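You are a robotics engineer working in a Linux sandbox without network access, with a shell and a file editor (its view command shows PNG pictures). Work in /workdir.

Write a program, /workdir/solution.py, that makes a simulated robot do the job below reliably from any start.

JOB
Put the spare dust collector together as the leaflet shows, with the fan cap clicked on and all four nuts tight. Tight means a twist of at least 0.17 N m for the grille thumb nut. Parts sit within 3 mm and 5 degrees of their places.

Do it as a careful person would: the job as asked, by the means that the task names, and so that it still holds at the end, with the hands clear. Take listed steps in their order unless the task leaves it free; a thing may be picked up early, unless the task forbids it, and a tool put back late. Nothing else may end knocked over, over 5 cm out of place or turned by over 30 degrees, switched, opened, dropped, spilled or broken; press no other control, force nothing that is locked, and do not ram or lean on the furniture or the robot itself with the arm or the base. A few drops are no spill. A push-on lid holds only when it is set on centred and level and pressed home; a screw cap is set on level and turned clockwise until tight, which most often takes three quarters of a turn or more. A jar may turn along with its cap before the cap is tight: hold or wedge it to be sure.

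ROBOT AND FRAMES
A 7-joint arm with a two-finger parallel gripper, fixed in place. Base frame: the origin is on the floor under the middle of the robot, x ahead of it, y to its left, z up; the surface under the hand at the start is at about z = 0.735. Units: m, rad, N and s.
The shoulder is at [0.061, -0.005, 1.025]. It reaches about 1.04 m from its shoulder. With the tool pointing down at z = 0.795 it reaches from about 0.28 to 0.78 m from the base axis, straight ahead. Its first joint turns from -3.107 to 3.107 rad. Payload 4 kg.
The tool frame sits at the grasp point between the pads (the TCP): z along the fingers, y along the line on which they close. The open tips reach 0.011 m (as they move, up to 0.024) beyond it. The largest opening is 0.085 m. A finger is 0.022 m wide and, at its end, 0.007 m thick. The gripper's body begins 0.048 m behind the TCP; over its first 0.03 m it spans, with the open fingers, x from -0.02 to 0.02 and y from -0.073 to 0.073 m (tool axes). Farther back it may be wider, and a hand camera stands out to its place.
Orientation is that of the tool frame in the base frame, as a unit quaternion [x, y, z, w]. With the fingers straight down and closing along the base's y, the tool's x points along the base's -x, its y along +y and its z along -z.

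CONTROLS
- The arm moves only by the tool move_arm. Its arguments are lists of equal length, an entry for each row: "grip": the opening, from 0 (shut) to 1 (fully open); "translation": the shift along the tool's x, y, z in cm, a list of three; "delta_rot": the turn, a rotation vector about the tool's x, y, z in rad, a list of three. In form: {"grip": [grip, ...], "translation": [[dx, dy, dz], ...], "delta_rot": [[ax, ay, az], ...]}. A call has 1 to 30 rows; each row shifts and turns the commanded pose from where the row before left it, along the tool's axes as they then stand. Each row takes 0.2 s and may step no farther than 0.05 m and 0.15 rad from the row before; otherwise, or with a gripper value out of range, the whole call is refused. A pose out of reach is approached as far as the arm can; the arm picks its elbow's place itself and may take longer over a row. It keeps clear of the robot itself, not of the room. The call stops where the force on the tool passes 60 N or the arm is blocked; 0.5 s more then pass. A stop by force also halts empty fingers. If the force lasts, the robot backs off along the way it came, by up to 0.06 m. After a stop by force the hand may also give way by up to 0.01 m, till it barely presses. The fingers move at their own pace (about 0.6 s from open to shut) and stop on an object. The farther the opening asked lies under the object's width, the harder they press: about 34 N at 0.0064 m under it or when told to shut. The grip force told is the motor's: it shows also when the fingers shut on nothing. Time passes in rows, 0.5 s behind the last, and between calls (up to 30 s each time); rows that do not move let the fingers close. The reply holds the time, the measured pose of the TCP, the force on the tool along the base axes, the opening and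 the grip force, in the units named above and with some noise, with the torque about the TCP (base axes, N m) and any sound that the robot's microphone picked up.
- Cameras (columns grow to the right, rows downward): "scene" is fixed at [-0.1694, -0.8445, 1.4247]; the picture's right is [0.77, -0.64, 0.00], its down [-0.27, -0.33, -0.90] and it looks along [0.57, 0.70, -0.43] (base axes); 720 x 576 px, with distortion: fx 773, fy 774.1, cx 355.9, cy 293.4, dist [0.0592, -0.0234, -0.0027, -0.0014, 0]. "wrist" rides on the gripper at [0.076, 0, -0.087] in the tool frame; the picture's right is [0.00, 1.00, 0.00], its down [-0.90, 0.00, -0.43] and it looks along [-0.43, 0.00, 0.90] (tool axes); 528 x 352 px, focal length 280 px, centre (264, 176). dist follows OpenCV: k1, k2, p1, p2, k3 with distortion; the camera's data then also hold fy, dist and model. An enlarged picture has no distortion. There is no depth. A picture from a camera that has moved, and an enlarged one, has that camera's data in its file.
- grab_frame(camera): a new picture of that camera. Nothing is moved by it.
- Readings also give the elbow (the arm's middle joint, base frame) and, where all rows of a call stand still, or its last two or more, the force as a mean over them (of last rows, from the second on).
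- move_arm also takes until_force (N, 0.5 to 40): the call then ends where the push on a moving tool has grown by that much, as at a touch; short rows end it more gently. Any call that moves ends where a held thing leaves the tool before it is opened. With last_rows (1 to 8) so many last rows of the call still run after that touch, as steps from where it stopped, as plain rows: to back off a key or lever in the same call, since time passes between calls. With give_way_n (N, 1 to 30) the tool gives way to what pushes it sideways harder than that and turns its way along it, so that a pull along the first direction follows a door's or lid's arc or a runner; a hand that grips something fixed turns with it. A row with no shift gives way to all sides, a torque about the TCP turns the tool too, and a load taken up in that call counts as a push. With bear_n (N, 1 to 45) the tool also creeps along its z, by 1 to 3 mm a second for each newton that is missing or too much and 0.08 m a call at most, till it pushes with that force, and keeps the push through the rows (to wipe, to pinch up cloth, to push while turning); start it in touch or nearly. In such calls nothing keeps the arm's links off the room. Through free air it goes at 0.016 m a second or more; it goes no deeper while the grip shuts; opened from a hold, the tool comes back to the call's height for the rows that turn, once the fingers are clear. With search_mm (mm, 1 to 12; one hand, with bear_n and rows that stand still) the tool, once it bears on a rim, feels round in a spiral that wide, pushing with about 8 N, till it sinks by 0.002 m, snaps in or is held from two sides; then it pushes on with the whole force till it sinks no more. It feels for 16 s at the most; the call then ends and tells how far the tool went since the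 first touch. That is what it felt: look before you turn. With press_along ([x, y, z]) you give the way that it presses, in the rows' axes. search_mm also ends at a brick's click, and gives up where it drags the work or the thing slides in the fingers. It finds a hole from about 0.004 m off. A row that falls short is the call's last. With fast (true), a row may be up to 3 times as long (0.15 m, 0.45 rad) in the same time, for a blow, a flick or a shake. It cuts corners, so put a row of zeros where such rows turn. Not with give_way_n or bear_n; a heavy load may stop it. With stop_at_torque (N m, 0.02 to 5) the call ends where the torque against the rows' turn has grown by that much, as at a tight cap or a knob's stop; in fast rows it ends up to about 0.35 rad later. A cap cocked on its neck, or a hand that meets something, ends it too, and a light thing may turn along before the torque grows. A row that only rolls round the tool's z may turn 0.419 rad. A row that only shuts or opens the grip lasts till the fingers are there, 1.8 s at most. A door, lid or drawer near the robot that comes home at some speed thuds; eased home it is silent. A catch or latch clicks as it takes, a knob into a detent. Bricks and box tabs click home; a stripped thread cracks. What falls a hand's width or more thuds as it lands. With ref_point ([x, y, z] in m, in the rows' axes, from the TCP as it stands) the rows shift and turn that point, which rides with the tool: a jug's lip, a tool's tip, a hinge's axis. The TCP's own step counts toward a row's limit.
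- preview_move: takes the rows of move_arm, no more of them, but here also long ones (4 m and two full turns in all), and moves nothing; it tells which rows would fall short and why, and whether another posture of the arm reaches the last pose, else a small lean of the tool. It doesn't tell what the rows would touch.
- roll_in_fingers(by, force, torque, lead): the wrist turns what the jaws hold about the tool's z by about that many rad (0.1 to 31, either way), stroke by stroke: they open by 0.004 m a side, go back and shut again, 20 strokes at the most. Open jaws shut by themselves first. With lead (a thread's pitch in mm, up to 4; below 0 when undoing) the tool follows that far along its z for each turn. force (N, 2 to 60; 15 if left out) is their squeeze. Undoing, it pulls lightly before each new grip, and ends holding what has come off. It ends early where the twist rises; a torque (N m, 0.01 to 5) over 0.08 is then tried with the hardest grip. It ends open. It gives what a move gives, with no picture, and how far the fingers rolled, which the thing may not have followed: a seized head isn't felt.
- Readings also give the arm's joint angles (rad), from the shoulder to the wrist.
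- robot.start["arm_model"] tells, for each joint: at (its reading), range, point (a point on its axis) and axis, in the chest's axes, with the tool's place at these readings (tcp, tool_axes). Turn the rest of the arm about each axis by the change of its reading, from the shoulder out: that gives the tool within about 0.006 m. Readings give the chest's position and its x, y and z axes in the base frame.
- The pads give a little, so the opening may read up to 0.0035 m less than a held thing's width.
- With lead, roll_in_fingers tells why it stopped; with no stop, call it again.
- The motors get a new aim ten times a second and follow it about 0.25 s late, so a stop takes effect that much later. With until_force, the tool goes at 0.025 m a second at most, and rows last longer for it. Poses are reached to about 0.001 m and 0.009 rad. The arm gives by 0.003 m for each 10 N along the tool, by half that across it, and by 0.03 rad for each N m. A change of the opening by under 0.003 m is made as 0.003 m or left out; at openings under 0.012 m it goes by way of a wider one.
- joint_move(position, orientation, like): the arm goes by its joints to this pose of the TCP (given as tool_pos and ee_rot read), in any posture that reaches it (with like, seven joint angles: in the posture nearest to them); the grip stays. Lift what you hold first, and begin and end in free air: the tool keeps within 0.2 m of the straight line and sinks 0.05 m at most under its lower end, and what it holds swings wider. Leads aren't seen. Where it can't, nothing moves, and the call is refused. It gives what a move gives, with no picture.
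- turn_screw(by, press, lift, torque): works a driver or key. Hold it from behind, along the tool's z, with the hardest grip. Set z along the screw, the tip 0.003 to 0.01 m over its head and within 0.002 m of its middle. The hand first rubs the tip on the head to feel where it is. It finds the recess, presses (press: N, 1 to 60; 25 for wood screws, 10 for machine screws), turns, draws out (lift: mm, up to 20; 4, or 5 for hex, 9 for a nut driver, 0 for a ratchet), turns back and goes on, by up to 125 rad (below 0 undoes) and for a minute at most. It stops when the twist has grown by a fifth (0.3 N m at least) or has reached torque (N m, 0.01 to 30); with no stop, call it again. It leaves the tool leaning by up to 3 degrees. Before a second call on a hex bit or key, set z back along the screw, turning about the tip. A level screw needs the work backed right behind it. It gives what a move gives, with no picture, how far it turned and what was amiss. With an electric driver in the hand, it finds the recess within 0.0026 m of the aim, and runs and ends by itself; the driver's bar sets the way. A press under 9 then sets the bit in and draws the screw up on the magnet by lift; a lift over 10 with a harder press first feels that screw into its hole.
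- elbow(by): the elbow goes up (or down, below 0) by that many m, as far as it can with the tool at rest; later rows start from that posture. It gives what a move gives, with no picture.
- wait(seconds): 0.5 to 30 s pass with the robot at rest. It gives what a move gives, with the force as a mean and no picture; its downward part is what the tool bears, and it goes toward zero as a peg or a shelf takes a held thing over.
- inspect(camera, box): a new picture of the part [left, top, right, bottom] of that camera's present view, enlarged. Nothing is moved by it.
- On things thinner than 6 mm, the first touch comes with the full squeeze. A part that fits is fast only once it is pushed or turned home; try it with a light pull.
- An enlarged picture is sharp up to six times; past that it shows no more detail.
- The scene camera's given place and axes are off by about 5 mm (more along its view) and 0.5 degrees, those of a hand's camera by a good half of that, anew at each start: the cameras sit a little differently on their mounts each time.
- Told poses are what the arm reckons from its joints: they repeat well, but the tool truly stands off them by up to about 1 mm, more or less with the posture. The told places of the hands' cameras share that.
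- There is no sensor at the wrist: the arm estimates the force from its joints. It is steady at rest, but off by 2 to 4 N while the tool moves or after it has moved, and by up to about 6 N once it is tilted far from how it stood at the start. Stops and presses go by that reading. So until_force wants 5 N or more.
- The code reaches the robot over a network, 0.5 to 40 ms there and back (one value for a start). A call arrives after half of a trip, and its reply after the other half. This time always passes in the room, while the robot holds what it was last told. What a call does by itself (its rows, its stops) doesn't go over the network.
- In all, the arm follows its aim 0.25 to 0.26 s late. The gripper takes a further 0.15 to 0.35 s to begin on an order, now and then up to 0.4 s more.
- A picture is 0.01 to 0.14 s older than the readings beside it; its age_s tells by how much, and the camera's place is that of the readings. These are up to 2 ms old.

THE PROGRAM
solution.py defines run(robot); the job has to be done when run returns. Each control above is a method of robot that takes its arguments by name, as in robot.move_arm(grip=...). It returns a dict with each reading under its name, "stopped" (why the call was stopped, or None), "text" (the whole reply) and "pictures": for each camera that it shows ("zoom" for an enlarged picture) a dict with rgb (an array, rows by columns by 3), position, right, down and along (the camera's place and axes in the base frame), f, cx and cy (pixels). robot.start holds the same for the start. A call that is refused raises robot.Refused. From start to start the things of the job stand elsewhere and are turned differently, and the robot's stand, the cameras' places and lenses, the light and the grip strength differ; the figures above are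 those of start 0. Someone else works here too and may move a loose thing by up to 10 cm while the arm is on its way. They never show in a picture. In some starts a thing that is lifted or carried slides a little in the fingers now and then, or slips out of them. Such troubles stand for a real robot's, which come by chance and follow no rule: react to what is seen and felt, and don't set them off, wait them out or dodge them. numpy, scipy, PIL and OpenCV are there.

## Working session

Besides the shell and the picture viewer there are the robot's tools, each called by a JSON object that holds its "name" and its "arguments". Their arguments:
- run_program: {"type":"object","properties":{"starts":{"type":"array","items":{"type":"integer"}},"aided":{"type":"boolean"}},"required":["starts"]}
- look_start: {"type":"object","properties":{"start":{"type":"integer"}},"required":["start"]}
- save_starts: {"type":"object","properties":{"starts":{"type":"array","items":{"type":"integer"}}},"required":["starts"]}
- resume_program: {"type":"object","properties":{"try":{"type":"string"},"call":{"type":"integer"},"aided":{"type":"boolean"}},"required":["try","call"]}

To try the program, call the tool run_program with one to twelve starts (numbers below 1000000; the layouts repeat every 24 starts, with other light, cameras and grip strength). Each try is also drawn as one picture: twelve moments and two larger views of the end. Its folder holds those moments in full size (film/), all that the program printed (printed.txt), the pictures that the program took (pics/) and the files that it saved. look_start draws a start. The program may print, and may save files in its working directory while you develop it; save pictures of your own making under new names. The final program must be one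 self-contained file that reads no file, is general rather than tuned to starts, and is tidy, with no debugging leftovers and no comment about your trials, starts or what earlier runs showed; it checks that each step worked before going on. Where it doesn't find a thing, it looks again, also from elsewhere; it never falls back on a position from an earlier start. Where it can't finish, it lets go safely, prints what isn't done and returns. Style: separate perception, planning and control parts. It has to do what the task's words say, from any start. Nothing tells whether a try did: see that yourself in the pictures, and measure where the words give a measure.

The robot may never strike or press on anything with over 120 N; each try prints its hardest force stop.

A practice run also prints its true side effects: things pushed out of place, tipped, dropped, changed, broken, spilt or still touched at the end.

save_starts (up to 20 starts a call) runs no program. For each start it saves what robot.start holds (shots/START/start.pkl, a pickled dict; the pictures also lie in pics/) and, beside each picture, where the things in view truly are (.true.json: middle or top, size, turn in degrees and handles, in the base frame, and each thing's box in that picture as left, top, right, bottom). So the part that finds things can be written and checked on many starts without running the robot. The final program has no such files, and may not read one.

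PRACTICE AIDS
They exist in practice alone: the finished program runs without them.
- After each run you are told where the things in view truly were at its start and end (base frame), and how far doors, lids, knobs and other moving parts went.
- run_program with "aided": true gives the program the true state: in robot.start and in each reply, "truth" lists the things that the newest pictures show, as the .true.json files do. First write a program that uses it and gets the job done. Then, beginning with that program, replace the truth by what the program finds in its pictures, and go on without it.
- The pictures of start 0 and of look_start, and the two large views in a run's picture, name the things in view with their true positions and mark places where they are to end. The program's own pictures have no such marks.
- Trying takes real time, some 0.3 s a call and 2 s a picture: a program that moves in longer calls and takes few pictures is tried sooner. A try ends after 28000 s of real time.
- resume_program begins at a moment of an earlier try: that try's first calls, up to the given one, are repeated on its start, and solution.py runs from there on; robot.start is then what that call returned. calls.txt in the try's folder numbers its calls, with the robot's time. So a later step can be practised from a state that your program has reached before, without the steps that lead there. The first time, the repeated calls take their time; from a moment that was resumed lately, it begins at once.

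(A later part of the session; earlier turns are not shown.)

```bash
cd /workdir && cat src/c_models.py src/d_fit.py
```

```text
CORNERS = ((1, 1), (-1, 1), (-1, -1), (1, -1))
STUDS = [(61 * a, 61 * b) for a, b in CORNERS]


class Kind:
    """A kind of part: its blocks (origin in the middle of its underside) and how to tell it.

    `period` is the turn about its axis that maps it onto itself (0 for a round part), and
    `face` the height of the edges by which it is spotted from above.
    """

    def __init__(self, name, count, period, face, blocks):
        self.name, self.count, self.period, self.blocks = name, count, period, blocks
        self.face = face * MM
        corners = np.vstack([block.place(np.array([
            (a * block.half[0], b * block.half[1], height)
            for a, b in CORNERS for height in (block.low, block.high)])) for block in blocks])
        self.half = np.abs(corners[:, :2]).max(0)
        self.height = corners[:, 2].max()
        self.middle = np.array([0.0, 0.0, self.height / 2])
        self.step = min(3.5 * MM, max(0.9 * MM, max(2 * self.half.max(), self.height) / 40))
        self.skin = np.vstack([block.skin() for block in blocks])
        self.radius = float(np.hypot(self.skin[:, 0], self.skin[:, 1]).max())

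    def hides(self, points, eye, margin):
        hidden = np.zeros(len(points), bool)
        for block in self.blocks:
            hidden |= block.hides(points, eye, margin)
        return hidden

    def visible_edges(self, eye):
        rows = np.vstack([block.samples(eye, self.step) for block in self.blocks])
        lifted = rows[:, :3] + 0.3 * MM * unit(eye - rows[:, :3])
        return rows[~self.hides(lifted, eye, -0.12 * MM)]

    def distance(self, points):
        return np.min([block.distance(points) for block in self.blocks], axis=0)


HOUSING = Kind("housing", 1, math.pi / 2, 60.5, [
    Block(80, 12.5, (4, 60.5), bore=(76.5, 9.2)),
    Block(78, 10.5, (0, 11.6), edges=""),
    Block(78, 10.5, (11.5, 11.6), bore=(76.5, 9.2), edges="t"),
    Block(24.5, 5, (11.6, 19), bore=(20.5, 3.4), edges="TtB"),
    *[Block.disc(3, (11.6, 98.9), at, edges="TS", fillet=1.2) for at in STUDS]])

MOTOR = Kind("motor", 1, math.pi / 2, 19.6, [
    Block(19.95, 5.1, (0.4, 19.4), fillet=0.8),
    Block.disc(14, (19.4, 19.8), edges="T"),
    Block.disc(4, (19.8, 42.4), edges="TS", fillet=1.2)])

FAN = Kind("fan wheel", 1, 2 * math.pi / 7, 6, [
    Block.disc(12.9, (0, 17), bore=4.35, edges="Tt"),
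    *[Blade((12, 4.15), (47.8, 12.5), 4.5, 1.6,
            Pose((0, 0, 5.2 * MM), yawed(k * 2 * math.pi / 7) @ turn([0.29, 0, 0])))
      for k in range(7)]])

CAP = Kind("fan cap", 1, 0, 9.6, [Block.disc(9.43, (0.4, 9.9), fillet=1)])

SLEEVE = Kind("spacer sleeve", 4, 0, 49.8, [Block.disc(7.96, (0.3, 49.8), bore=3.6)])

FRAME = Kind("filter frame", 1, math.pi, 22.2, [
    Block(80, 12.5, (0.3, 22.1), bore=(76.9, 9.5)),
    Block(78, 10.5, (0, 5), edges=""),
    Block(78, 10.5, (4.9, 5), bore=(76.9, 9.5), edges="t"),
    Block((2.05, 30), 1, (5, 21.7), edges="T"),
    *[Block.disc(7.55, (5, 23), at, bore=3.45, edges="TtS") for at in STUDS],
    *[Block((23.6, 51.6), 3.1, (5, 10), (x, 0), bore=((20.5, 48.5), 1), edges="Tt")
      for x in (-36, 36)],
    *[Block((17, 14), 1, (4.9, 5), (x, y), bore=((15.85, 12.85), 0.5), edges="t")
      for x in (-36, 36) for y in (-31, 0, 31)]])

FILTER = Kind("filter", 2, math.pi, 16.8, [
    Block((19.95, 47.9), 1.9, (0.1, 16.8), bore=((18, 46.1), 0.5)),
    Block((18.5, 46.5), 0.5, (0, 15), edges="")])

GRILLE = Kind("grille", 1, 2 * math.pi, 3, [
    Block(80, 12.7, (0, 3), edges="T"),
    Block.disc(6.85, (3, 18), fillet=1),
    *[Block.disc(2.9, (3, 13.7), (x, 62), fillet=1) for x in (-26, 26)],
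    *[Block.disc(5, (2.9, 3), at, bore=3.35, edges="t") for at in STUDS],
    *[Block((20, 3), 1, (2.9, 3), (x, y), bore=((18.4, 1.95), 1.9), edges="t")
      for x in (-36, 36) for y in range(-45, 37, 9)]])

NUT = Kind("thumb nut", 4, math.pi / 6, 13.9, [
    Block.disc(12.52, (0.1, 13.9), bore=3.38, lobes=(12, 0.97))])

REST = Kind("wrist rest", 1, math.pi, 22, [Block((42, 15), 9.3, (1.5, 24), fillet=3.5)])

KINDS = (HOUSING, FRAME, GRILLE, FAN, REST, FILTER, MOTOR, NUT, SLEEVE, CAP)

OPENING = 85.1 * MM
PAD_HALF_WIDTH = 11 * MM
CAMERA = Pose((76.3 * MM, 0.1 * MM, -85.8 * MM),
              np.array([[0, 1, 0], [-0.90268, 0, -0.43031], [-0.43031, 0, 0.90268]]).T)


def tip_reach(width):
    """How far the fingertips lie beyond the TCP at an opening."""
    return math.sqrt((57.5 * MM) ** 2 - (width / 2 - 5.7 * MM) ** 2) - 33.3 * MM


def finger_blocks(width):
    """Pads, fingers and links in the tool frame."""
    tip, gap = tip_reach(width) / MM, width / 2 / MM
    sizes = ((11, 0, 7.5, tip - 38, tip), (8, 7, 13.5, tip - 38, tip - 14),
             (19.5, 1, 15, tip - 70, tip - 38), (13.5, 1, 32, tip - 70, tip - 39))
    return [Block((half, (outer - inner) / 2), 0, (low, high), (0, side * (gap + (inner + outer) / 2)))
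            for half, inner, outer, low, high in sizes for side in (-1, 1)]


HAND_BODY = [Block((20, 70), 5, (-95, -52)), Block((38, 43), 30, (-140, -52)),
             Block.disc(47, (-310, -140)), Block((42, 48), 10, (-172, -136), (42, 0)),
             Block((21, 18), 3, (-122, -78), (83, 0))]


# =============================================================================
# Perception
# =============================================================================

DIRECTIONS = 8


def sample(image, pixels):
    """Bilinear values of an image at an array of (column, row) points."""
    pixels = np.asarray(pixels, np.float32)
    grid = pixels.reshape(len(pixels), -1, 2)
    values = cv2.remap(image, grid, None, cv2.INTER_LINEAR, borderMode=cv2.BORDER_REPLICATE)
    return values.reshape(pixels.shape[:-1] + image.shape[2:])


def gradients(image, blur):
    smooth = cv2.GaussianBlur(image, (0, 0), blur)
    return (cv2.Scharr(smooth, cv2.CV_32F, 1, 0, scale=1 / 32),
            cv2.Scharr(smooth, cv2.CV_32F, 0, 1, scale=1 / 32))


def direction_bins(normals):
    angles = np.arctan2(normals[..., 1], normals[..., 0])
    return np.round(angles / math.pi * DIRECTIONS).astype(int) % DIRECTIONS


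def edge_distances(gx, gy, floor):
    """For each direction, the distance of every pixel from the nearest edge that faces that way."""
    xx, yy, xy = (gx * gx).mean(2), (gy * gy).mean(2), (gx * gy).mean(2)
    angle = 0.5 * np.arctan2(2 * xy, xx - yy)
    strength = np.sqrt(xx + yy) * 16
    edges = cv2.Canny((strength * np.cos(angle)).astype(np.int16),
                      (strength * np.sin(angle)).astype(np.int16),
                      16 * floor, 26 * floor, L2gradient=True) > 0
    maps = []
    for k in range(DIRECTIONS):
        facing = np.abs(wrap(angle - k * math.pi / DIRECTIONS, math.pi)) < math.pi / DIRECTIONS
        maps.append(cv2.distanceTransform((~(edges & facing)).astype(np.uint8), cv2.DIST_L2, 3))
    return np.minimum(maps, 99.0)


def camera_pose(picture):
    axes = np.array([picture["right"], picture["down"], picture["along"]]).T
    return Pose(picture["position"], Rotation.from_matrix(axes).as_matrix())


class View:
    """An enlarged picture of the hand camera, with the tool pose and opening it was taken at.

    `seat` is the told place of the camera on the tool and `mount` its true offset from there.
    """

    def __init__(self, picture, mount, width, seat=CAMERA):
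        self.image = np.asarray(picture["rgb"], np.float32)
        self.size = np.array(self.image.shape[1::-1])
        self.f = picture["f"]
        self.centre = np.array([picture["cx"], picture["cy"]]) - 0.5
        self.told = camera_pose(picture)
        self.camera = self.told @ mount
        self.tool = self.told @ seat.inverse()
        self.fingers = finger_blocks(width)
        self.gx, self.gy = gradients(self.image, 0.8)
        grain = float(np.percentile(np.sqrt((self.gx ** 2 + self.gy ** 2).mean(2)), 30))
        self.floor = min(max(1.6, 3.0 * grain), 4.5)
        self.distances = edge_distances(self.gx, self.gy, self.floor)

    def project(self, points):
        local = self.camera.inverse()(points)
        return self.centre + self.f * local[..., :2] / np.maximum(local[..., 2:], 1e-3)

    def shows(self, points, others=(), border=3):
        """Which points lie in the picture, clear of the fingers and of the other parts."""
        pixels = self.project(points)
        seen = ((pixels > border) & (pixels < self.size - 1 - border)).all(1)
        local = self.tool.inverse()
        for block in self.fingers:
            seen &= ~block.hides(local(points), local(self.camera.p), 1.0 * MM)
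        for kind, pose in others:
            local = pose.inverse()
            lifted = points + 1.5 * MM * unit(self.camera.p - points)
            seen &= ~kind.hides(local(lifted), local(self.camera.p), 0.4 * MM)
        return seen

    def motion(self, points, about):
        """Pixel motion of points for each shift along, and turn about, the base axes (n, 2, 6)."""
        local = self.camera.inverse()(points)
        slope = np.zeros((len(points), 2, 3))
        slope[:, 0, 0] = slope[:, 1, 1] = 1
        slope[:, :, 2] = -local[:, :2] / local[:, 2:]
        slope = slope * (self.f / local[:, 2])[:, None, None] @ self.camera.R.T
        return np.concatenate([slope, np.cross((points - about)[:, None], slope)], axis=2)

    def nearest_edges(self, pixels, normals, reach):
        """Offset along each normal to the best edge within reach, and whether there is one."""
        steps = np.arange(-math.ceil(reach) - 1, math.ceil(reach) + 1.1, 0.5)
        line = pixels[:, None] + steps[None, :, None] * normals[:, None]
        tangents = normals[:, ::-1] * (-1, 1)
        gx, gy = (np.mean([sample(g, line + k * tangents[:, None]) for k in (-1.2, 0, 1.2)], axis=0)
                  for g in (self.gx, self.gy))
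        nx, ny = normals[:, 0, None, None], normals[:, 1, None, None]
        across = np.sqrt(((gx * nx + gy * ny) ** 2).mean(2))
        along = np.sqrt(((gy * nx - gx * ny) ** 2).mean(2))
        middle = across[:, 1:-1]
        peak = ((middle >= across[:, 2:]) & (middle > across[:, :-2]) & (middle > self.floor)
                & (along[:, 1:-1] < 0.6 * middle))
        merit = peak * np.sqrt(np.minimum(middle, 25)) * np.exp(-(steps[1:-1] / reach) ** 2 * 1.5)
        best, rows = merit.argmax(1) + 1, np.arange(len(pixels))
        before, here, after = (across[rows, best + k] for k in (-1, 0, 1))
        offsets = steps[best] + 0.25 * (before - after) / np.minimum(before - 2 * here + after, -1e-6)
        found = (merit.max(1) > 0) & (np.abs(offsets) <= reach)
        return np.where(found, offsets, 0.0), found


def spread(shift, angles, axes=None):
    """Covariance of a pose from deviations (mm and degrees) along the given axes."""
    deviations = np.r_[np.broadcast_to(shift, 3) * MM, np.radians(np.broadcast_to(angles, 3))]
    frame = np.kron(np.eye(2), np.eye(3) if axes is None else axes)
    return frame @ np.diag(deviations ** 2) @ frame.T


def nudged(kind, pose, change):
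    """The pose after a shift and a turn about the part's middle."""
    return pose.turned(change[3:], pose(kind.middle)).shifted(change[:3])


def change_between(kind, start, end):
    return np.r_[end(kind.middle) - start(kind.middle), turn_of(end.R @ start.R.T)]


class Match:
    """A model laid on one picture: its pose, how much of it was found and how firmly."""

    def __init__(self, pose, support=0.0, share=0.0, information=None, covariance=None):
        self.pose, self.support, self.share = pose, support, share
        self.information, self.covariance = information, covariance


def model_edges(kind, pose, view, others):
    """Edge points of a model that the view should show, their pixels, normals and share of all."""
    rows = kind.visible_edges(pose.inverse()(view.camera.p))
    points = pose(rows[:, :3])
    pixels = view.project(points)
    tangents = view.project(points + 1e-4 * rows[:, 3:6] @ pose.R.T) - pixels
    seen = view.shows(points, others) if len(points) else np.zeros(0, bool)
    normals = unit(tangents[:, ::-1] * (-1, 1))
    return points[seen], pixels[seen], normals[seen], seen.sum() / max(len(seen), 1)


def coarse_change(view, pixels, normals, motion, covariance):
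    """The change of pose, within the covariance, that best lays the points on the picture's edges."""
    random = np.random.default_rng(0)
    chosen = random.permutation(len(pixels))[:220]
    pixels, bins = pixels[chosen], direction_bins(normals[chosen])
    root = np.linalg.cholesky(covariance + 1e-14 * np.eye(6))
    motion = motion[chosen] @ root
    extent = math.sqrt((motion ** 2).sum((1, 2)).mean())
    if extent < 1.5:
        return np.zeros(6)
    motion = motion.reshape(-1, 6).astype(np.float32)
    trials, scale = random.normal(size=(2500, 6)) * 1.2, 1.0
    trials[0] = 0
    while True:
        tolerance = max(1.5, 0.3 * scale * extent)
        moved = (trials.astype(np.float32) @ motion.T).reshape(len(trials), -1, 2) + pixels + 0.5
        columns = np.clip(moved[..., 0].astype(int), 0, view.size[0] - 1)
        rows = np.clip(moved[..., 1].astype(int), 0, view.size[1] - 1)
        merit = np.maximum(0, 1 - view.distances[bins, rows, columns] / (1.5 * tolerance)).mean(1)
        best = trials[np.argsort(0.002 * (trials ** 2).sum(1) - merit)[:25]]
        if scale * extent < 2.0:
            return root @ best[0]
        scale *= 0.5
        trials = np.repeat(best, 32, axis=0) + random.normal(size=(800, 6)) * scale * 0.7
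        trials[:25] = best


def match(kind, view, guess, covariance, others=()):
    """Lay a model on a picture, starting from a guess of the given covariance."""
    pose = guess
    points, pixels, normals, share = model_edges(kind, pose, view, others)
    if len(points) < 12:
        return Match(guess)
    pose = nudged(kind, pose, coarse_change(
        view, pixels, normals, view.motion(points, pose(kind.middle)), covariance))
    prior = np.linalg.inv(covariance + 1e-14 * np.eye(6))
    pixel_size = norm(pose(kind.middle) - view.camera.p) / view.f
    noise = math.hypot(0.3, 0.05 * MM / pixel_size)
    for reach in (9, 6, 4):
        points, pixels, normals, share = model_edges(kind, pose, view, others)
        if len(points) < 12:
            return Match(guess)
        local = pose.inverse()(points)
        for _ in range(3):
            points = pose(local)
            offsets, found = view.nearest_edges(view.project(points), normals, reach * noise + 0.5)
            slope = np.einsum("ni,nij->nj", normals, view.motion(points, pose(kind.middle)))
            weights = found / (1 + (offsets / (0.4 * reach * noise)) ** 2)
            weights *= min(1.0, 30 / len(points)) / noise ** 2
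            information = slope.T @ (slope * weights[:, None])
            pull = slope.T @ (offsets * weights) - prior @ change_between(kind, guess, pose)
            pose = nudged(kind, pose, np.linalg.solve(information + prior, pull))
    support = float((found & (np.abs(offsets) < 3 * noise)).mean())
    return Match(pose, support, share, information, np.linalg.inv(information + prior))
```

```bash
cd /workdir && cat src/e_part.py src/f_find.py src/g_reach.py src/h_plan.py
```

```text
class Part:
    """A part with its estimated pose and the covariance of that estimate."""

    def __init__(self, kind, pose, covariance):
        self.kind, self.pose, self.covariance = kind, pose, covariance
        self.fitted = False

    @property
    def middle(self):
        return self.pose(self.kind.middle)

    def carry(self, motion):
        frame = np.kron(np.eye(2), motion.R)
        self.pose, self.covariance = motion @ self.pose, frame @ self.covariance @ frame.T

    def noise(self, found, view):
        """Covariance of a match, with what a single picture gets wrong about depth and tilt."""
        ray = self.middle - view.camera.p
        size = max(self.kind.radius, self.kind.height / 4)
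        depth = math.hypot(0.25, 0.08 * norm(ray) / size)
        return found.covariance + spread((0.15, 0.15, depth), math.hypot(0.1, 0.015 / size),
                                         turn_between(UP, unit(ray)))

    def surprise(self, found, view):
        """How many deviations a match lies from the estimate."""
        change = change_between(self.kind, self.pose, found.pose)
        return math.sqrt(change @ np.linalg.solve(self.covariance + self.noise(found, view), change))

    def fuse(self, found, view):
        gain = self.covariance @ np.linalg.inv(self.covariance + self.noise(found, view))
        self.pose = nudged(self.kind, self.pose, gain @ change_between(self.kind, self.pose, found.pose))
        self.covariance = (np.eye(6) - gain) @ self.covariance
        self.covariance = (self.covariance + self.covariance.T) / 2


def calibrate(housing, sightings):
    """The camera's offset on its mount and the housing's pose, from views and their matches."""
    seen = [(view.told, view.camera.inverse() @ found.pose,
             np.linalg.cholesky(np.linalg.inv(found.covariance + spread(0.25, 0.04))).T)
            for view, found in sightings]

    def poses(values):
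        return Pose(values[:3], turn(values[3:6])), nudged(HOUSING, housing, values[6:])

    def residuals(values):
        mount, pose = poses(values)
        misfits = [weight @ change_between(HOUSING, pose, told @ mount @ local)
                   for told, local, weight in seen]
        return np.r_[np.concatenate(misfits), values[:3] / (4 * MM), values[3:6] / 0.006,
                     (pose.p[2] - TABLE) / (0.4 * MM), pose.R[:2, 2] / 0.002]

    return poses(least_squares(residuals, np.zeros(12), x_scale=1e-3, loss="soft_l1", f_scale=2).x)


def ground_point(view, pixel, height):
    ray = view.camera.R @ np.r_[(np.asarray(pixel) - view.centre) / view.f, 1.0]
    return view.camera.p + ray * (height - view.camera.p[2]) / min(ray[2], -0.5 * norm(ray))


def proposals(kind, view, ground, limit):
    """Poses at which the edges of a kind's upper face fit the picture, best first."""
    height = ground + kind.face
    centre = ground_point(view, view.size / 2, height)
    plane = Pose(centre, yawed(math.atan2(view.camera.R[1, 0], view.camera.R[0, 0])) @ np.diag([1, -1, -1]))
    pixel = norm(centre - view.camera.p) / view.f
    cell = max(pixel, min(kind.radius / 20, 2.5 * MM))
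    outline = plane.inverse()([ground_point(view, view.size * corner, height)
                               for corner in ((0, 0), (1, 0), (1, 1), (0, 1))])[:, :2]
    pad = math.ceil(kind.radius / cell) + 1
    low = np.maximum(outline.min(0), -0.35) - pad * cell
    size = ((np.minimum(outline.max(0), 0.35) + pad * cell - low) / cell).astype(int)
    grid = np.stack([*np.meshgrid(*(low[k] + cell * np.arange(size[k]) for k in (0, 1))),
                     np.zeros(size[::-1])], -1)
    pixels = view.project(plane(grid)).astype(np.float32)
    nearness = []
    for distances in view.distances:
        near = np.exp(-(distances * pixel / (1.3 * cell)) ** 2).astype(np.float32)
        near -= 0.6 * cv2.blur(near, (int(12 * cell / pixel),) * 2)
        nearness.append(cv2.remap(near, pixels, None, cv2.INTER_LINEAR, borderValue=0.2))

    rows = kind.visible_edges(np.array([0.0, 0.0, 0.4]))
    rows = rows[np.abs(rows[:, 2] - kind.face) < 6 * MM]
    rows = rows[np.random.default_rng(0).permutation(len(rows))[:72]]
    yaws = np.arange(0, max(kind.period, 1e-3), 2 * cell / kind.radius)
    best = np.full(size[::-1] - 2 * pad, -np.inf, np.float32)
    best_yaw = np.zeros_like(best)
    for yaw in yaws:
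        rotation = (plane.R.T @ yawed(yaw))[:2]
        offsets = pad + np.round(rows[:, :3] @ rotation.T / cell).astype(int)
        score = np.zeros_like(best)
        for (x, y), k in zip(offsets, direction_bins((rows[:, 3:6] @ rotation.T)[:, ::-1] * (-1, 1))):
            score += nearness[k][y:y + best.shape[0], x:x + best.shape[1]]
        best_yaw[score > best] = yaw
        best = np.maximum(best, score)
    best /= len(rows)
    poses = []
    while len(poses) < limit and best.max() > 0.33:
        y, x = np.unravel_index(best.argmax(), best.shape)
        poses.append(Pose.flat(*plane(grid[y + pad, x + pad])[:2], ground, best_yaw[y, x]))
        cv2.circle(best, (int(x), int(y)), int(0.7 * kind.half.min() / cell), 0, -1)
    return poses


# =============================================================================
# Planning
# =============================================================================

TOOL_DOWN = np.diag([-1.0, 1.0, -1.0])
SPIN_LIMIT = 2.65


class Reach:
    """What the arm can reach with its elbow up, from the arm model.

    The tool's orientation is told by its lean (a level rotation vector) and its spin, which is
    0 with the camera on the far side and is bounded by the last joint.
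    """

    def __init__(self, start):
        model, chest = start["arm_model"], Pose(start["chest position"], np.array(start["chest axes"]).T)
        points, axes = chest(model["point"]), unit(np.array(model["axis"]) @ chest.R.T)
        self.shoulder = np.r_[points[0, :2], points[1, 2]]
        self.upper = abs((points[3] - points[1]) @ axes[2])
        self.fore = abs((points[5] - points[3]) @ axes[4])
        self.hand = abs((chest(model["tcp"]) - points[5]) @ axes[6])
        self.longest = self.upper + self.fore - 22 * MM

    def wrist(self, tool):
        return tool.p - self.hand * tool.R[:, 2] - self.shoulder

    def bearing(self, point):
        return math.atan2(point[1] - self.shoulder[1], point[0] - self.shoulder[0])

    def radius(self, point):
        return norm(np.asarray(point)[:2] - self.shoulder[:2])

    def joints(self, tool):
        wrist = self.wrist(tool)
        span = min(norm(wrist), self.upper + self.fore)
        elbow = math.acos(np.clip(
            (span ** 2 - self.upper ** 2 - self.fore ** 2) / (2 * self.upper * self.fore), -1, 1))
        base = math.atan2(wrist[1], wrist[0])
        lift = (math.atan2(norm(wrist[:2]), wrist[2])
                - math.atan2(self.fore * math.sin(elbow), self.upper + self.fore * math.cos(elbow)))
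        rest = (yawed(base) @ turn([0, lift + elbow, 0])).T @ tool.R @ yawed(math.pi)
        twist = math.atan2(rest[1, 2], rest[0, 2])
        bend = math.acos(np.clip(rest[2, 2], -1, 1))
        roll = math.atan2(rest[2, 1], -rest[2, 0])
        return np.array([base, lift, 0.0, elbow, -twist, bend, -roll])

    def allows(self, tool):
        if not 0.27 < norm(self.wrist(tool)) <= self.longest:
            return False
        spin = self.lean_and_spin(tool)[1]
        if abs(spin) > SPIN_LIMIT:
            return False
        twist, bend, roll = self.joints(tool)[4:]
        return 0.15 < bend < 1.95 and abs(twist) < 1.45 and abs(roll) < SPIN_LIMIT and abs(roll - spin) < 2

    def strain(self, tool):
        """A small cost for a spin near its limit."""
        return 0.02 * self.lean_and_spin(tool)[1] ** 2

    def lean_and_spin(self, tool):
        x, y, z = tool.R[:, 2]
        lean = np.array([y, -x, 0.0]) * math.atan2(math.hypot(x, y), -z) / max(math.hypot(x, y), 1e-9)
        upright = Pose(R=turn(-lean) @ tool.R @ TOOL_DOWN)
        return lean, wrap(upright.yaw - self.bearing(tool.p) + math.pi)

    def orientation(self, point, lean, spin):
        return turn(lean) @ yawed(self.bearing(point) + spin - math.pi) @ TOOL_DOWN

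    def outward_lean(self, point, angle):
        return yawed(self.bearing(point)) @ np.array([0.0, -angle, 0.0])

    def drawn_in(self, tool):
        """The pose, shifted toward the base as far as it is out of reach."""
        wrist = self.wrist(tool)
        room = math.sqrt(max((self.longest + 5 * MM) ** 2 - wrist[2] ** 2, 0.01))
        return tool.shifted(np.r_[unit(wrist[:2]) * min(0.0, room - norm(wrist[:2])), 0.0])


TRAVEL_HEIGHT = TABLE + 130 * MM
HOVER_HEIGHT = TABLE + 65 * MM
BODY_SKIN = np.vstack([block.skin(12 * MM) for block in HAND_BODY])


class Scene:
    """The parts and the leaflet's stand, as things to keep the hand clear of."""

    def __init__(self):
        self.parts = []
        self.fixtures = []

    def of_kind(self, kind, fitted):
        return [part for part in self.parts if part.kind is kind and part.fitted == fitted]

    def near(self, point, distance, skip=()):
        return [part for part in self.parts if part not in skip
                and norm((part.middle - point)[:2]) < distance + part.kind.radius]

    def clearance(self, tool, opening, parts):
        """Room between the hand and the parts; the hand's body counts as 6 mm larger."""
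        fingers, local = finger_blocks(opening), tool.inverse()
        tips = tool(np.vstack([block.skin(6 * MM) for block in fingers[:4]]))
        body = tool(BODY_SKIN)
        room = body[:, 2].min() - TABLE - 20 * MM
        for fixture in self.fixtures:
            room = min(room, fixture.distance(np.vstack([tips, body])).min() - 6 * MM)
        for part in parts:
            skin = (local @ part.pose)(part.kind.skin)
            room = min(room, *(block.distance(skin).min() for block in fingers),
                       *(block.distance(skin).min() - 6 * MM for block in HAND_BODY))
            if norm((part.middle - tool.p)[:2]) < part.kind.radius + 50 * MM:
                room = min(room, part.kind.distance(part.pose.inverse()(tips)).min())
        return room


class Grip:
    """A place where a kind of part can be pinched (sizes in mm, directions in degrees).

    `floor` is the lowest height for the fingertips, `across` lists the closing directions
    and `skews` the angles by which the pads may meet the faces when the part is far off.
    """

    def __init__(self, width, floor, across=range(0, 180, 15), at=(0, 0), squeeze=8.0, cost=0.0,
                 skews=()):
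        self.width, self.floor, self.squeeze = width * MM, floor * MM, squeeze * MM
        self.across, self.skews = np.radians(across), np.radians(skews)
        self.at, self.cost = np.array(at) * MM, cost


GRIPS = {
    MOTOR: [Grip(39.9, 9.5, (0, 90))],
    FAN: [Grip(25.8, 10)],
    CAP: [Grip(18.9, 2.5)],
    SLEEVE: [Grip(15.9, 36)],
    FRAME: [Grip(4.1, 11, (0,)),
            *[Grip(4.1, 11, (0,), (0, y), cost=0.5, skews=(4, 8)) for y in (-20, 20)],
            *[Grip(3.1, 7, (0,), (x, y), cost=1.2, skews=(4, 8))
              for x in (-78.4, 78.4) for y in (-35, 0, 35)],
            *[Grip(3.1, 7, (90,), (x, y), cost=1.2, skews=(4, 8))
              for x in (-35, 0, 35) for y in (-78.4, 78.4)]],
    FILTER: [Grip(39.9, 6.5, (0,), squeeze=3, skews=(5, 10, 15, 20))],
    GRILLE: [Grip(13.7, 4.5)],
    NUT: [Grip(24.2, 4, range(15, 180, 30))],
    REST: [Grip(30, 5, (90,), skews=(5, 10, 15, 20))],
    HOUSING: [Grip(3.5, 42, (0,), (x, 0)) for x in (-78.2, 78.2)]
    + [Grip(3.5, 42, (90,), (0, y)) for y in (-78.2, 78.2)]}
PITCHES = np.radians([0, 2, 4, 6, 9, 12, 15, 18, 21, 25, 29, 33, 37, 41, 45, 50, 55, 60])


class Grasp:
    """A tool pose in a part's frame that pinches it at a grip."""

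    def __init__(self, grip, direction, pitch, skew=0.0):
        self.grip, self.pitch, self.skew = grip, pitch, skew
        self.opening = grip.width + 13 * MM + 45 * MM * math.tan(abs(skew))
        upright = yawed(direction - math.pi / 2) @ TOOL_DOWN
        rotation = upright @ turn([0, pitch, 0])
        tip = tip_reach(grip.width)
        back = -math.copysign(PAD_HALF_WIDTH, pitch)
        corner = np.r_[grip.at, grip.floor] + upright[:, 0] * back * (1 - abs(pitch) / math.radians(45))
        self.square = Pose(corner - rotation @ (back, 0, tip), rotation)
        self.tool = self.square.turned(skew * rotation[:, 0], self.square((0, 0, tip - 8 * MM)))
        self.tool = self.tool.raised(abs(self.tool.R[2, 1]) * (self.opening / 2 + 7 * MM))
        self.cost = grip.cost + (1.5 if pitch > 0 else 3.0) * abs(pitch) + 8 * abs(skew)


def hovering(tool, opening):
    """The tool pose raised until its fingertips clear the loose parts."""
    lowest = tool(np.array([(x, 0, tip_reach(opening)) for x in (-PAD_HALF_WIDTH, PAD_HALF_WIDTH)]))
    return tool.raised(max(HOVER_HEIGHT - lowest[:, 2].min(), 25 * MM))


class Transfer:
    """A grasp of a part and the place to which it is to bring it."""

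    def __init__(self, grasp, place, cost):
        self.grasp, self.place, self.cost = grasp, place, cost


def plan_transfer(scene, reach, part, places, rise, rough, doubt):
    """The best way to bring a part to one of the places, coming down by `rise` at the end.

    A rough transfer may use any grip; `doubt` adds a cost to the tool pose of a grasp.
    """
    options = []
    for grip in GRIPS[part.kind] if rough else GRIPS[part.kind][:1]:
        skews = [0.0, *grip.skews, *-grip.skews] if rough else [0.0]
        pitches = PITCHES if rough else PITCHES[PITCHES < math.radians(26)]
        for direction, sign, skew in itertools.product(np.r_[grip.across, grip.across + math.pi],
                                                       (1, -1), skews):
            for pitch in sign * pitches[sign < 0:]:
                grasp = Grasp(grip, direction, pitch, skew)
                tool = part.pose @ grasp.tool
                if not (reach.allows(tool) and reach.allows(hovering(tool, grasp.opening))):
                    continue
                ends = [(place, place @ grasp.square) for place in places]
                ends = [Transfer(grasp, place, grasp.cost + reach.strain(tool) + reach.strain(end))
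                        for place, end in ends if reach.allows(end) and reach.allows(end.raised(rise))]
                options += sorted(ends, key=lambda option: option.cost)[:6]
                if ends:
                    break
    best, pick_costs = None, {}
    for option in sorted(options, key=lambda option: option.cost):
        if best is not None and option.cost >= best.cost:
            break
        grasp = option.grasp
        if grasp not in pick_costs:
            tool = part.pose @ grasp.tool
            others = scene.near(tool.p, 0.15, [part])
            room = min(scene.clearance(tool.raised(height), grasp.opening, others)
                       for height in (0, 30 * MM))
            blocked = room < 2 * MM or scene.clearance(tool, grasp.opening, [part]) < 0.5 * MM
            pick_costs[grasp] = math.inf if blocked else max(0.0, 1 - room / (12 * MM)) + doubt(tool, grasp)
        option.cost += pick_costs[grasp]
        if option.cost < (math.inf if best is None else best.cost):
            end = option.place @ grasp.square
            if scene.clearance(end, grasp.grip.width + 6 * MM, scene.near(end.p, 0.15, [part])) > 0.8 * MM:
                best = option
    return best


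def viewpoint(scene, reach, point, distance, spins, slant=0.0):
    """A tool pose whose camera looks down on a point; `slant` tips the view away from upright."""
    ray = CAMERA.R @ unit([0.0, -0.23, 1.0])
    level = math.atan2(-ray[0], ray[2])
    best, least = None, math.inf
    for rank, spin in enumerate(spins):
        for pitch, lean in itertools.product((level - slant, -slant), np.arange(0, 0.95, 0.06)):
            rotation = reach.orientation(point, reach.outward_lean(point, lean), spin) @ turn([0, pitch, 0])
            tool = Pose(point - rotation @ (distance * ray + CAMERA.p), rotation)
            cost = abs(math.acos(-(rotation @ ray)[2]) - slant) + 0.1 * rank
            if cost < least and reach.allows(tool) and scene.clearance(tool, OPENING, []) > 10 * MM:
                best, least = tool, cost
    return best


def route(reach, start, end, height, level):
    """Poses that rise to the height, swing round the base and come down again.

    With `level` the lean turns along with the tool, which keeps a held part level.
    """
    def chart(tool):
        lean, spin = reach.lean_and_spin(tool)
        bearing = reach.bearing(tool.p)
        lean = yawed(-bearing - level * spin) @ lean
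        return np.array([bearing, reach.radius(tool.p), tool.p[2], spin, lean[0], lean[1]])

    def pose(bearing, radius, z, spin, *lean):
        point = np.r_[reach.shoulder[:2] + radius * yawed(bearing)[:2, 0], z]
        lean = yawed(bearing + level * spin) @ np.r_[lean, 0.0]
        return reach.drawn_in(Pose(point, reach.orientation(point, lean, spin)))

    corners = [chart(tool) for tool in (start, start.raised(max(0.0, height - start.p[2])),
                                        end.raised(max(0.0, height - end.p[2])), end)]
    poses = []
    for a, b in zip(corners, corners[1:]):
        change = b - a
        way = norm([change[0] * max(a[1], b[1]), change[1], change[2]])
        swing = abs(change[0] + change[3]) + norm(change[4:]) + abs(change[0]) * norm(a[4:])
        count = math.ceil(max(way / (40 * MM), swing / 0.14) - 1e-6)
        poses += [pose(*(a + change * (k + 1) / count)) for k in range(count)]
    return poses[:-1] + [end]
```

```bash
cd /workdir && cat src/k_arm.py src/m_hand.py
```

```text
# =============================================================================
# Control
# =============================================================================

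class Setback(Exception):
    """A step went wrong in a way that trying it anew may mend."""


class Arm:
    """Moves the tool along poses of the base frame and keeps the latest readings."""

    def __init__(self, robot):
        self.robot = robot
        self.reach = Reach(robot.start)
        self.lens = robot.start["pictures"]["wrist"]
        self.seat, self.mount, self.pictures = CAMERA, Pose(), 0
        self.opening = OPENING
        self.read(robot.start)
        self.aim = self.pose

    def read(self, reply):
        self.text = reply["text"]
        self.pose = Pose(reply["tool_pos"], Rotation.from_quat(reply["ee_rot"]).as_matrix())
        self.joints = np.array(reply["joint angles"])
        self.width = reply["width"]
        self.force = np.array(reply.get("mean force", reply["wrist_force"]))
        self.moment = np.array(reply["moment"])
        self.stopped = reply.get("stopped") or ""

    def rows(self, poses, **options):
        """One call that runs through the poses. Returns whether it ran to its end."""
        shifts, turns, last = [], [], self.aim
        for pose in poses:
            shifts.append((last.R.T @ (pose.p - last.p) * 100).tolist())
            turns.append(turn_of(last.R.T @ pose.R).tolist())
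            last = pose
        grip = float(np.clip(self.opening / OPENING, 0, 1))
        self.read(self.robot.move_arm(grip=[grip] * len(poses), translation=shifts,
                                      delta_rot=turns, **options))
        if self.stopped or "bear_n" in options or "give_way_n" in options:
            self.aim = self.pose
        elif options or norm(self.pose.p - last.p) > 3 * MM or last is self.aim:
            self.aim = last
        else:
            # Rows add to a commanded pose that is never told: keep the record of it from drifting.
            self.aim = last.toward(self.pose, 0.25)
        return not self.stopped

    def follow(self, corners, step=30 * MM, swing=0.13, **options):
        """Go through the poses in rows of at most that step and swing."""
        poses, last = [], self.aim
        for corner in corners:
            count = max(1, math.ceil(norm(corner.p - last.p) / step - 1e-6),
                        math.ceil(norm(turn_of(last.R.T @ corner.R)) / swing - 1e-6))
            poses += [last.toward(corner, (k + 1) / count) for k in range(count)]
            last = corner
        return all(self.rows(poses[k:k + 30], **options) for k in range(0, len(poses), 30))

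    def travel(self, tool, height=TRAVEL_HEIGHT, level=False):
        """Go to a pose by way of a height for the TCP."""
        if not self.follow(route(self.reach, self.aim, tool, height, level), 48 * MM, 0.148):
            raise Setback("the arm was stopped on its way")

    def rest(self, rows=2, **options):
        return self.rows([self.aim] * rows, **options)

    def set_opening(self, opening):
        self.opening = min(max(opening, 0.0), OPENING)
        self.rest(1)

    def order(self, name, **arguments):
        """One of the robot's own routines, after which the tool is held where it stands."""
        self.read(getattr(self.robot, name)(**arguments))
        self.aim = self.pose

    def picture(self, points=None, margin=0.0):
        """An enlarged picture that holds the points, or the widest one clear of the fingers."""
        size = np.array(self.lens["rgb"].shape[1::-1])
        middle, width = size * (0.5, 0.32), 0.636 * size[0]
        if points is not None:
            local = (self.pose @ self.seat @ self.mount).inverse()(points)
            scale = self.lens["f"] / np.maximum(local[:, 2:], 0.02)
            pixels = (self.lens["cx"], self.lens["cy"]) + scale * local[:, :2]
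            low = np.clip((pixels - margin * scale).min(0), 0, size)
            high = np.clip((pixels + margin * scale).max(0), 0, size)
            middle, width = (low + high) / 2, max(((high - low) / size).max(), 1 / 6) * size[0]
        extent = size * min(6 * math.ceil(width / 6), size[0]) // size[0]
        corner = np.clip(middle - extent / 2, 0, size - extent).astype(int)
        box = np.r_[corner, corner + extent].tolist()
        picture = self.robot.inspect(camera="wrist", box=box)["pictures"]["zoom"]
        self.pictures += 1
        self.seat = self.seat.toward(self.pose.inverse() @ camera_pose(picture), 1 / (self.pictures + 2))
        return View(picture, self.mount, self.width, self.seat)


class Observer:
    """Brings the hand camera to things and keeps the scene's estimates up to date."""

    def __init__(self, arm, scene):
        self.arm, self.reach, self.scene = arm, arm.reach, scene

    def match(self, part, view, search):
        others = [(other.kind, other.pose) for other in self.scene.near(part.middle, 0.13, [part])]
        return match(part.kind, view, part.pose, search, others)

    def sight(self, part, search, margin=8 * MM):
        """Take a picture of a part from where the camera is and lay its model on it."""
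        view = self.arm.picture(part.pose(part.kind.skin), margin)
        return self.match(part, view, search), view

    def look_at(self, point, distance, spins=None, slant=0.0):
        spin = self.reach.lean_and_spin(self.arm.aim)[1]
        spins = sorted((0.0, -1.3, 1.3, -2.3, 2.3), key=lambda s: abs(s - spin)) if spins is None else spins
        tool = viewpoint(self.scene, self.reach, point, distance, spins, slant)
        if tool is not None:
            self.arm.travel(tool, TRAVEL_HEIGHT + 30 * MM)
        return tool is not None

    def calibrate(self, housing):
        """Find the camera's offset on its mount from views all round the housing."""
        sightings = []
        side = math.copysign(1, self.reach.lean_and_spin(self.arm.aim)[1])
        for spin, slant in ((2.3, 0.5), (1.5, 0.0), (0.0, 0.0), (-1.5, 0.0), (-2.3, 0.5)):
            if self.look_at(housing.middle, 0.30, [side * spin], slant):
                found, view = self.sight(housing, spread(5, 1.5), 15 * MM)
                found = match(HOUSING, view, found.pose, spread(2, 1))
                if found.support > 0.6:
                    sightings.append((view, found))
        if len(sightings) < 3:
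            raise Setback("the housing does not show well enough")
        self.arm.mount, housing.pose = calibrate(housing.pose, sightings)
        return sightings

    def follow_assembly(self, base, views):
        """Measure a fitted part anew and move all that is assembled along with it."""
        before, base.covariance = base.pose, spread((3, 3, 0.5), (0.15, 0.15, 2))
        seen = False
        for view in views:
            found = self.match(base, view, spread((3, 3, 1.5), (0.5, 0.5, 2)))
            if found.support > 0.55 and found.share > 0.05:
                base.fuse(found, view)
                seen = True
        motion = base.pose @ before.inverse()
        for part in self.scene.parts:
            if part.fitted and part is not base:
                part.carry(motion)
        return seen


class Hand:
    """Takes parts, carries them and sets them down."""

    def __init__(self, arm, scene, observer):
        self.arm, self.reach, self.scene, self.observer = arm, arm.reach, scene, observer
        self.held = self.grasp = self.anchor = None

    def sync(self, tool):
        self.held.carry(tool @ self.anchor.inverse())
        self.anchor = tool

    def tool_for(self, place):
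        """The tool pose that puts the held part at a place."""
        return place @ self.held.pose.inverse() @ self.anchor

    def approach(self, part, grasp):
        """Come over a part and measure it from right above."""
        tool = hovering(part.pose @ grasp.tool, grasp.opening)
        camera = tool(CAMERA.p)
        above = self.reach.drawn_in(tool.shifted(0.7 * (part.middle - camera) * (1, 1, 0)))
        if self.scene.clearance(above, grasp.opening, self.scene.near(above.p, 0.15)) < 10 * MM:
            above = above.raised(TRAVEL_HEIGHT + 25 * MM - above.p[2])
        self.arm.opening = grasp.opening
        self.arm.travel(above, TRAVEL_HEIGHT + 25 * MM)
        found, view = self.observer.sight(part, spread((3, 3, 2.5), (1.5, 1.5, 4)))
        if found.support < 0.6:
            raise Setback(f"the {part.kind.name} is not where it was")
        part.fuse(found, view)

    def take(self, part, grasp):
        self.approach(part, grasp)
        tool = part.pose @ grasp.tool
        over = hovering(tool, grasp.opening)
        self.arm.travel(over, max(over.p[2], self.arm.aim.p[2]))
        if not self.arm.follow([tool], 5 * MM, until_force=7):
            self.arm.follow([over])
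            raise Setback(f"the fingers met something beside the {part.kind.name}")
        found, view = self.observer.sight(part, spread(2, 2))
        if found.support < 0.45:
            self.arm.follow([over])
            raise Setback(f"the {part.kind.name} is not between the fingers")
        part.fuse(found, view)
        self.arm.set_opening(grasp.grip.width - grasp.grip.squeeze)
        self.held, self.grasp, self.anchor = part, grasp, view.tool
        self.centre_held()
        self.arm.follow([self.arm.aim.raised(20 * MM)], 8 * MM)
        self.check_held()

    def centre_held(self):
        """The pads have pushed the part to their middle and squared it up."""
        part, tool, grip = self.held, self.anchor, self.grasp.grip
        pinch = part.pose(np.r_[grip.at, grip.floor + 4 * MM])
        across = part.pose.R @ self.grasp.square.R[:, 1]
        part.pose = part.pose.turned(turn_of(turn_between(across, tool.R[:, 1])), pinch)
        part.pose = part.pose.shifted(tool.R[:, 1] * ((tool.p - pinch) @ tool.R[:, 1]))
        loose = 1 + 20 * abs(self.grasp.skew)
        part.covariance = part.covariance + loose ** 2 * spread((0.25, 0.4, 0.25), (0.4, 0.6, 0.6), tool.R)

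    def check_held(self):
        """Look at the part in the fingers and take note of how it sits there."""
        part = self.held
        self.sync(self.arm.pose)
        view = self.arm.picture(part.pose(part.kind.skin), 8 * MM)
        self.sync(view.tool)
        slide = spread((2.5, 0.7, 3.5), (1.5, 5, 2), view.tool.R)
        found = self.observer.match(part, view, part.covariance + slide)
        if found.support < 0.45 or self.arm.width < self.grasp.grip.width - 5 * MM:
            raise Setback(f"the {part.kind.name} has left the fingers")
        if part.surprise(found, view) > 3.5:
            part.covariance = part.covariance + slide
        part.fuse(found, view)

    def carry(self, place):
        """Bring the held part over the other things to a place."""
        below = self.anchor.p[2] - self.held.pose(self.held.kind.skin)[:, 2].min()
        self.arm.travel(self.tool_for(place), TRAVEL_HEIGHT + below, level=True)
        self.sync(self.arm.pose)

    def lower(self, place, marks, force=7):
        """Go down to a place, slowly past the marked heights. Returns the height that is left."""
        target = self.tool_for(place)
        height, poses = self.arm.aim.p[2] - target.p[2], []
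        while height > -1.5 * MM:
            slow = any(-4 * MM < height - mark < 7 * MM for mark in marks)
            height = max(height - (1.5 if slow else 5) * MM, -1.5 * MM)
            poses.append(target.raised(height))
        self.arm.follow(poses, until_force=force)
        self.sync(self.arm.pose)
        return self.arm.pose.p[2] - target.p[2]

    def let_go(self):
        self.arm.set_opening(self.grasp.grip.width + 6 * MM)
        self.held = None
        self.arm.follow([self.reach.drawn_in(self.arm.aim.raised(k * 10 * MM)) for k in (1, 2, 4, 6)])
```

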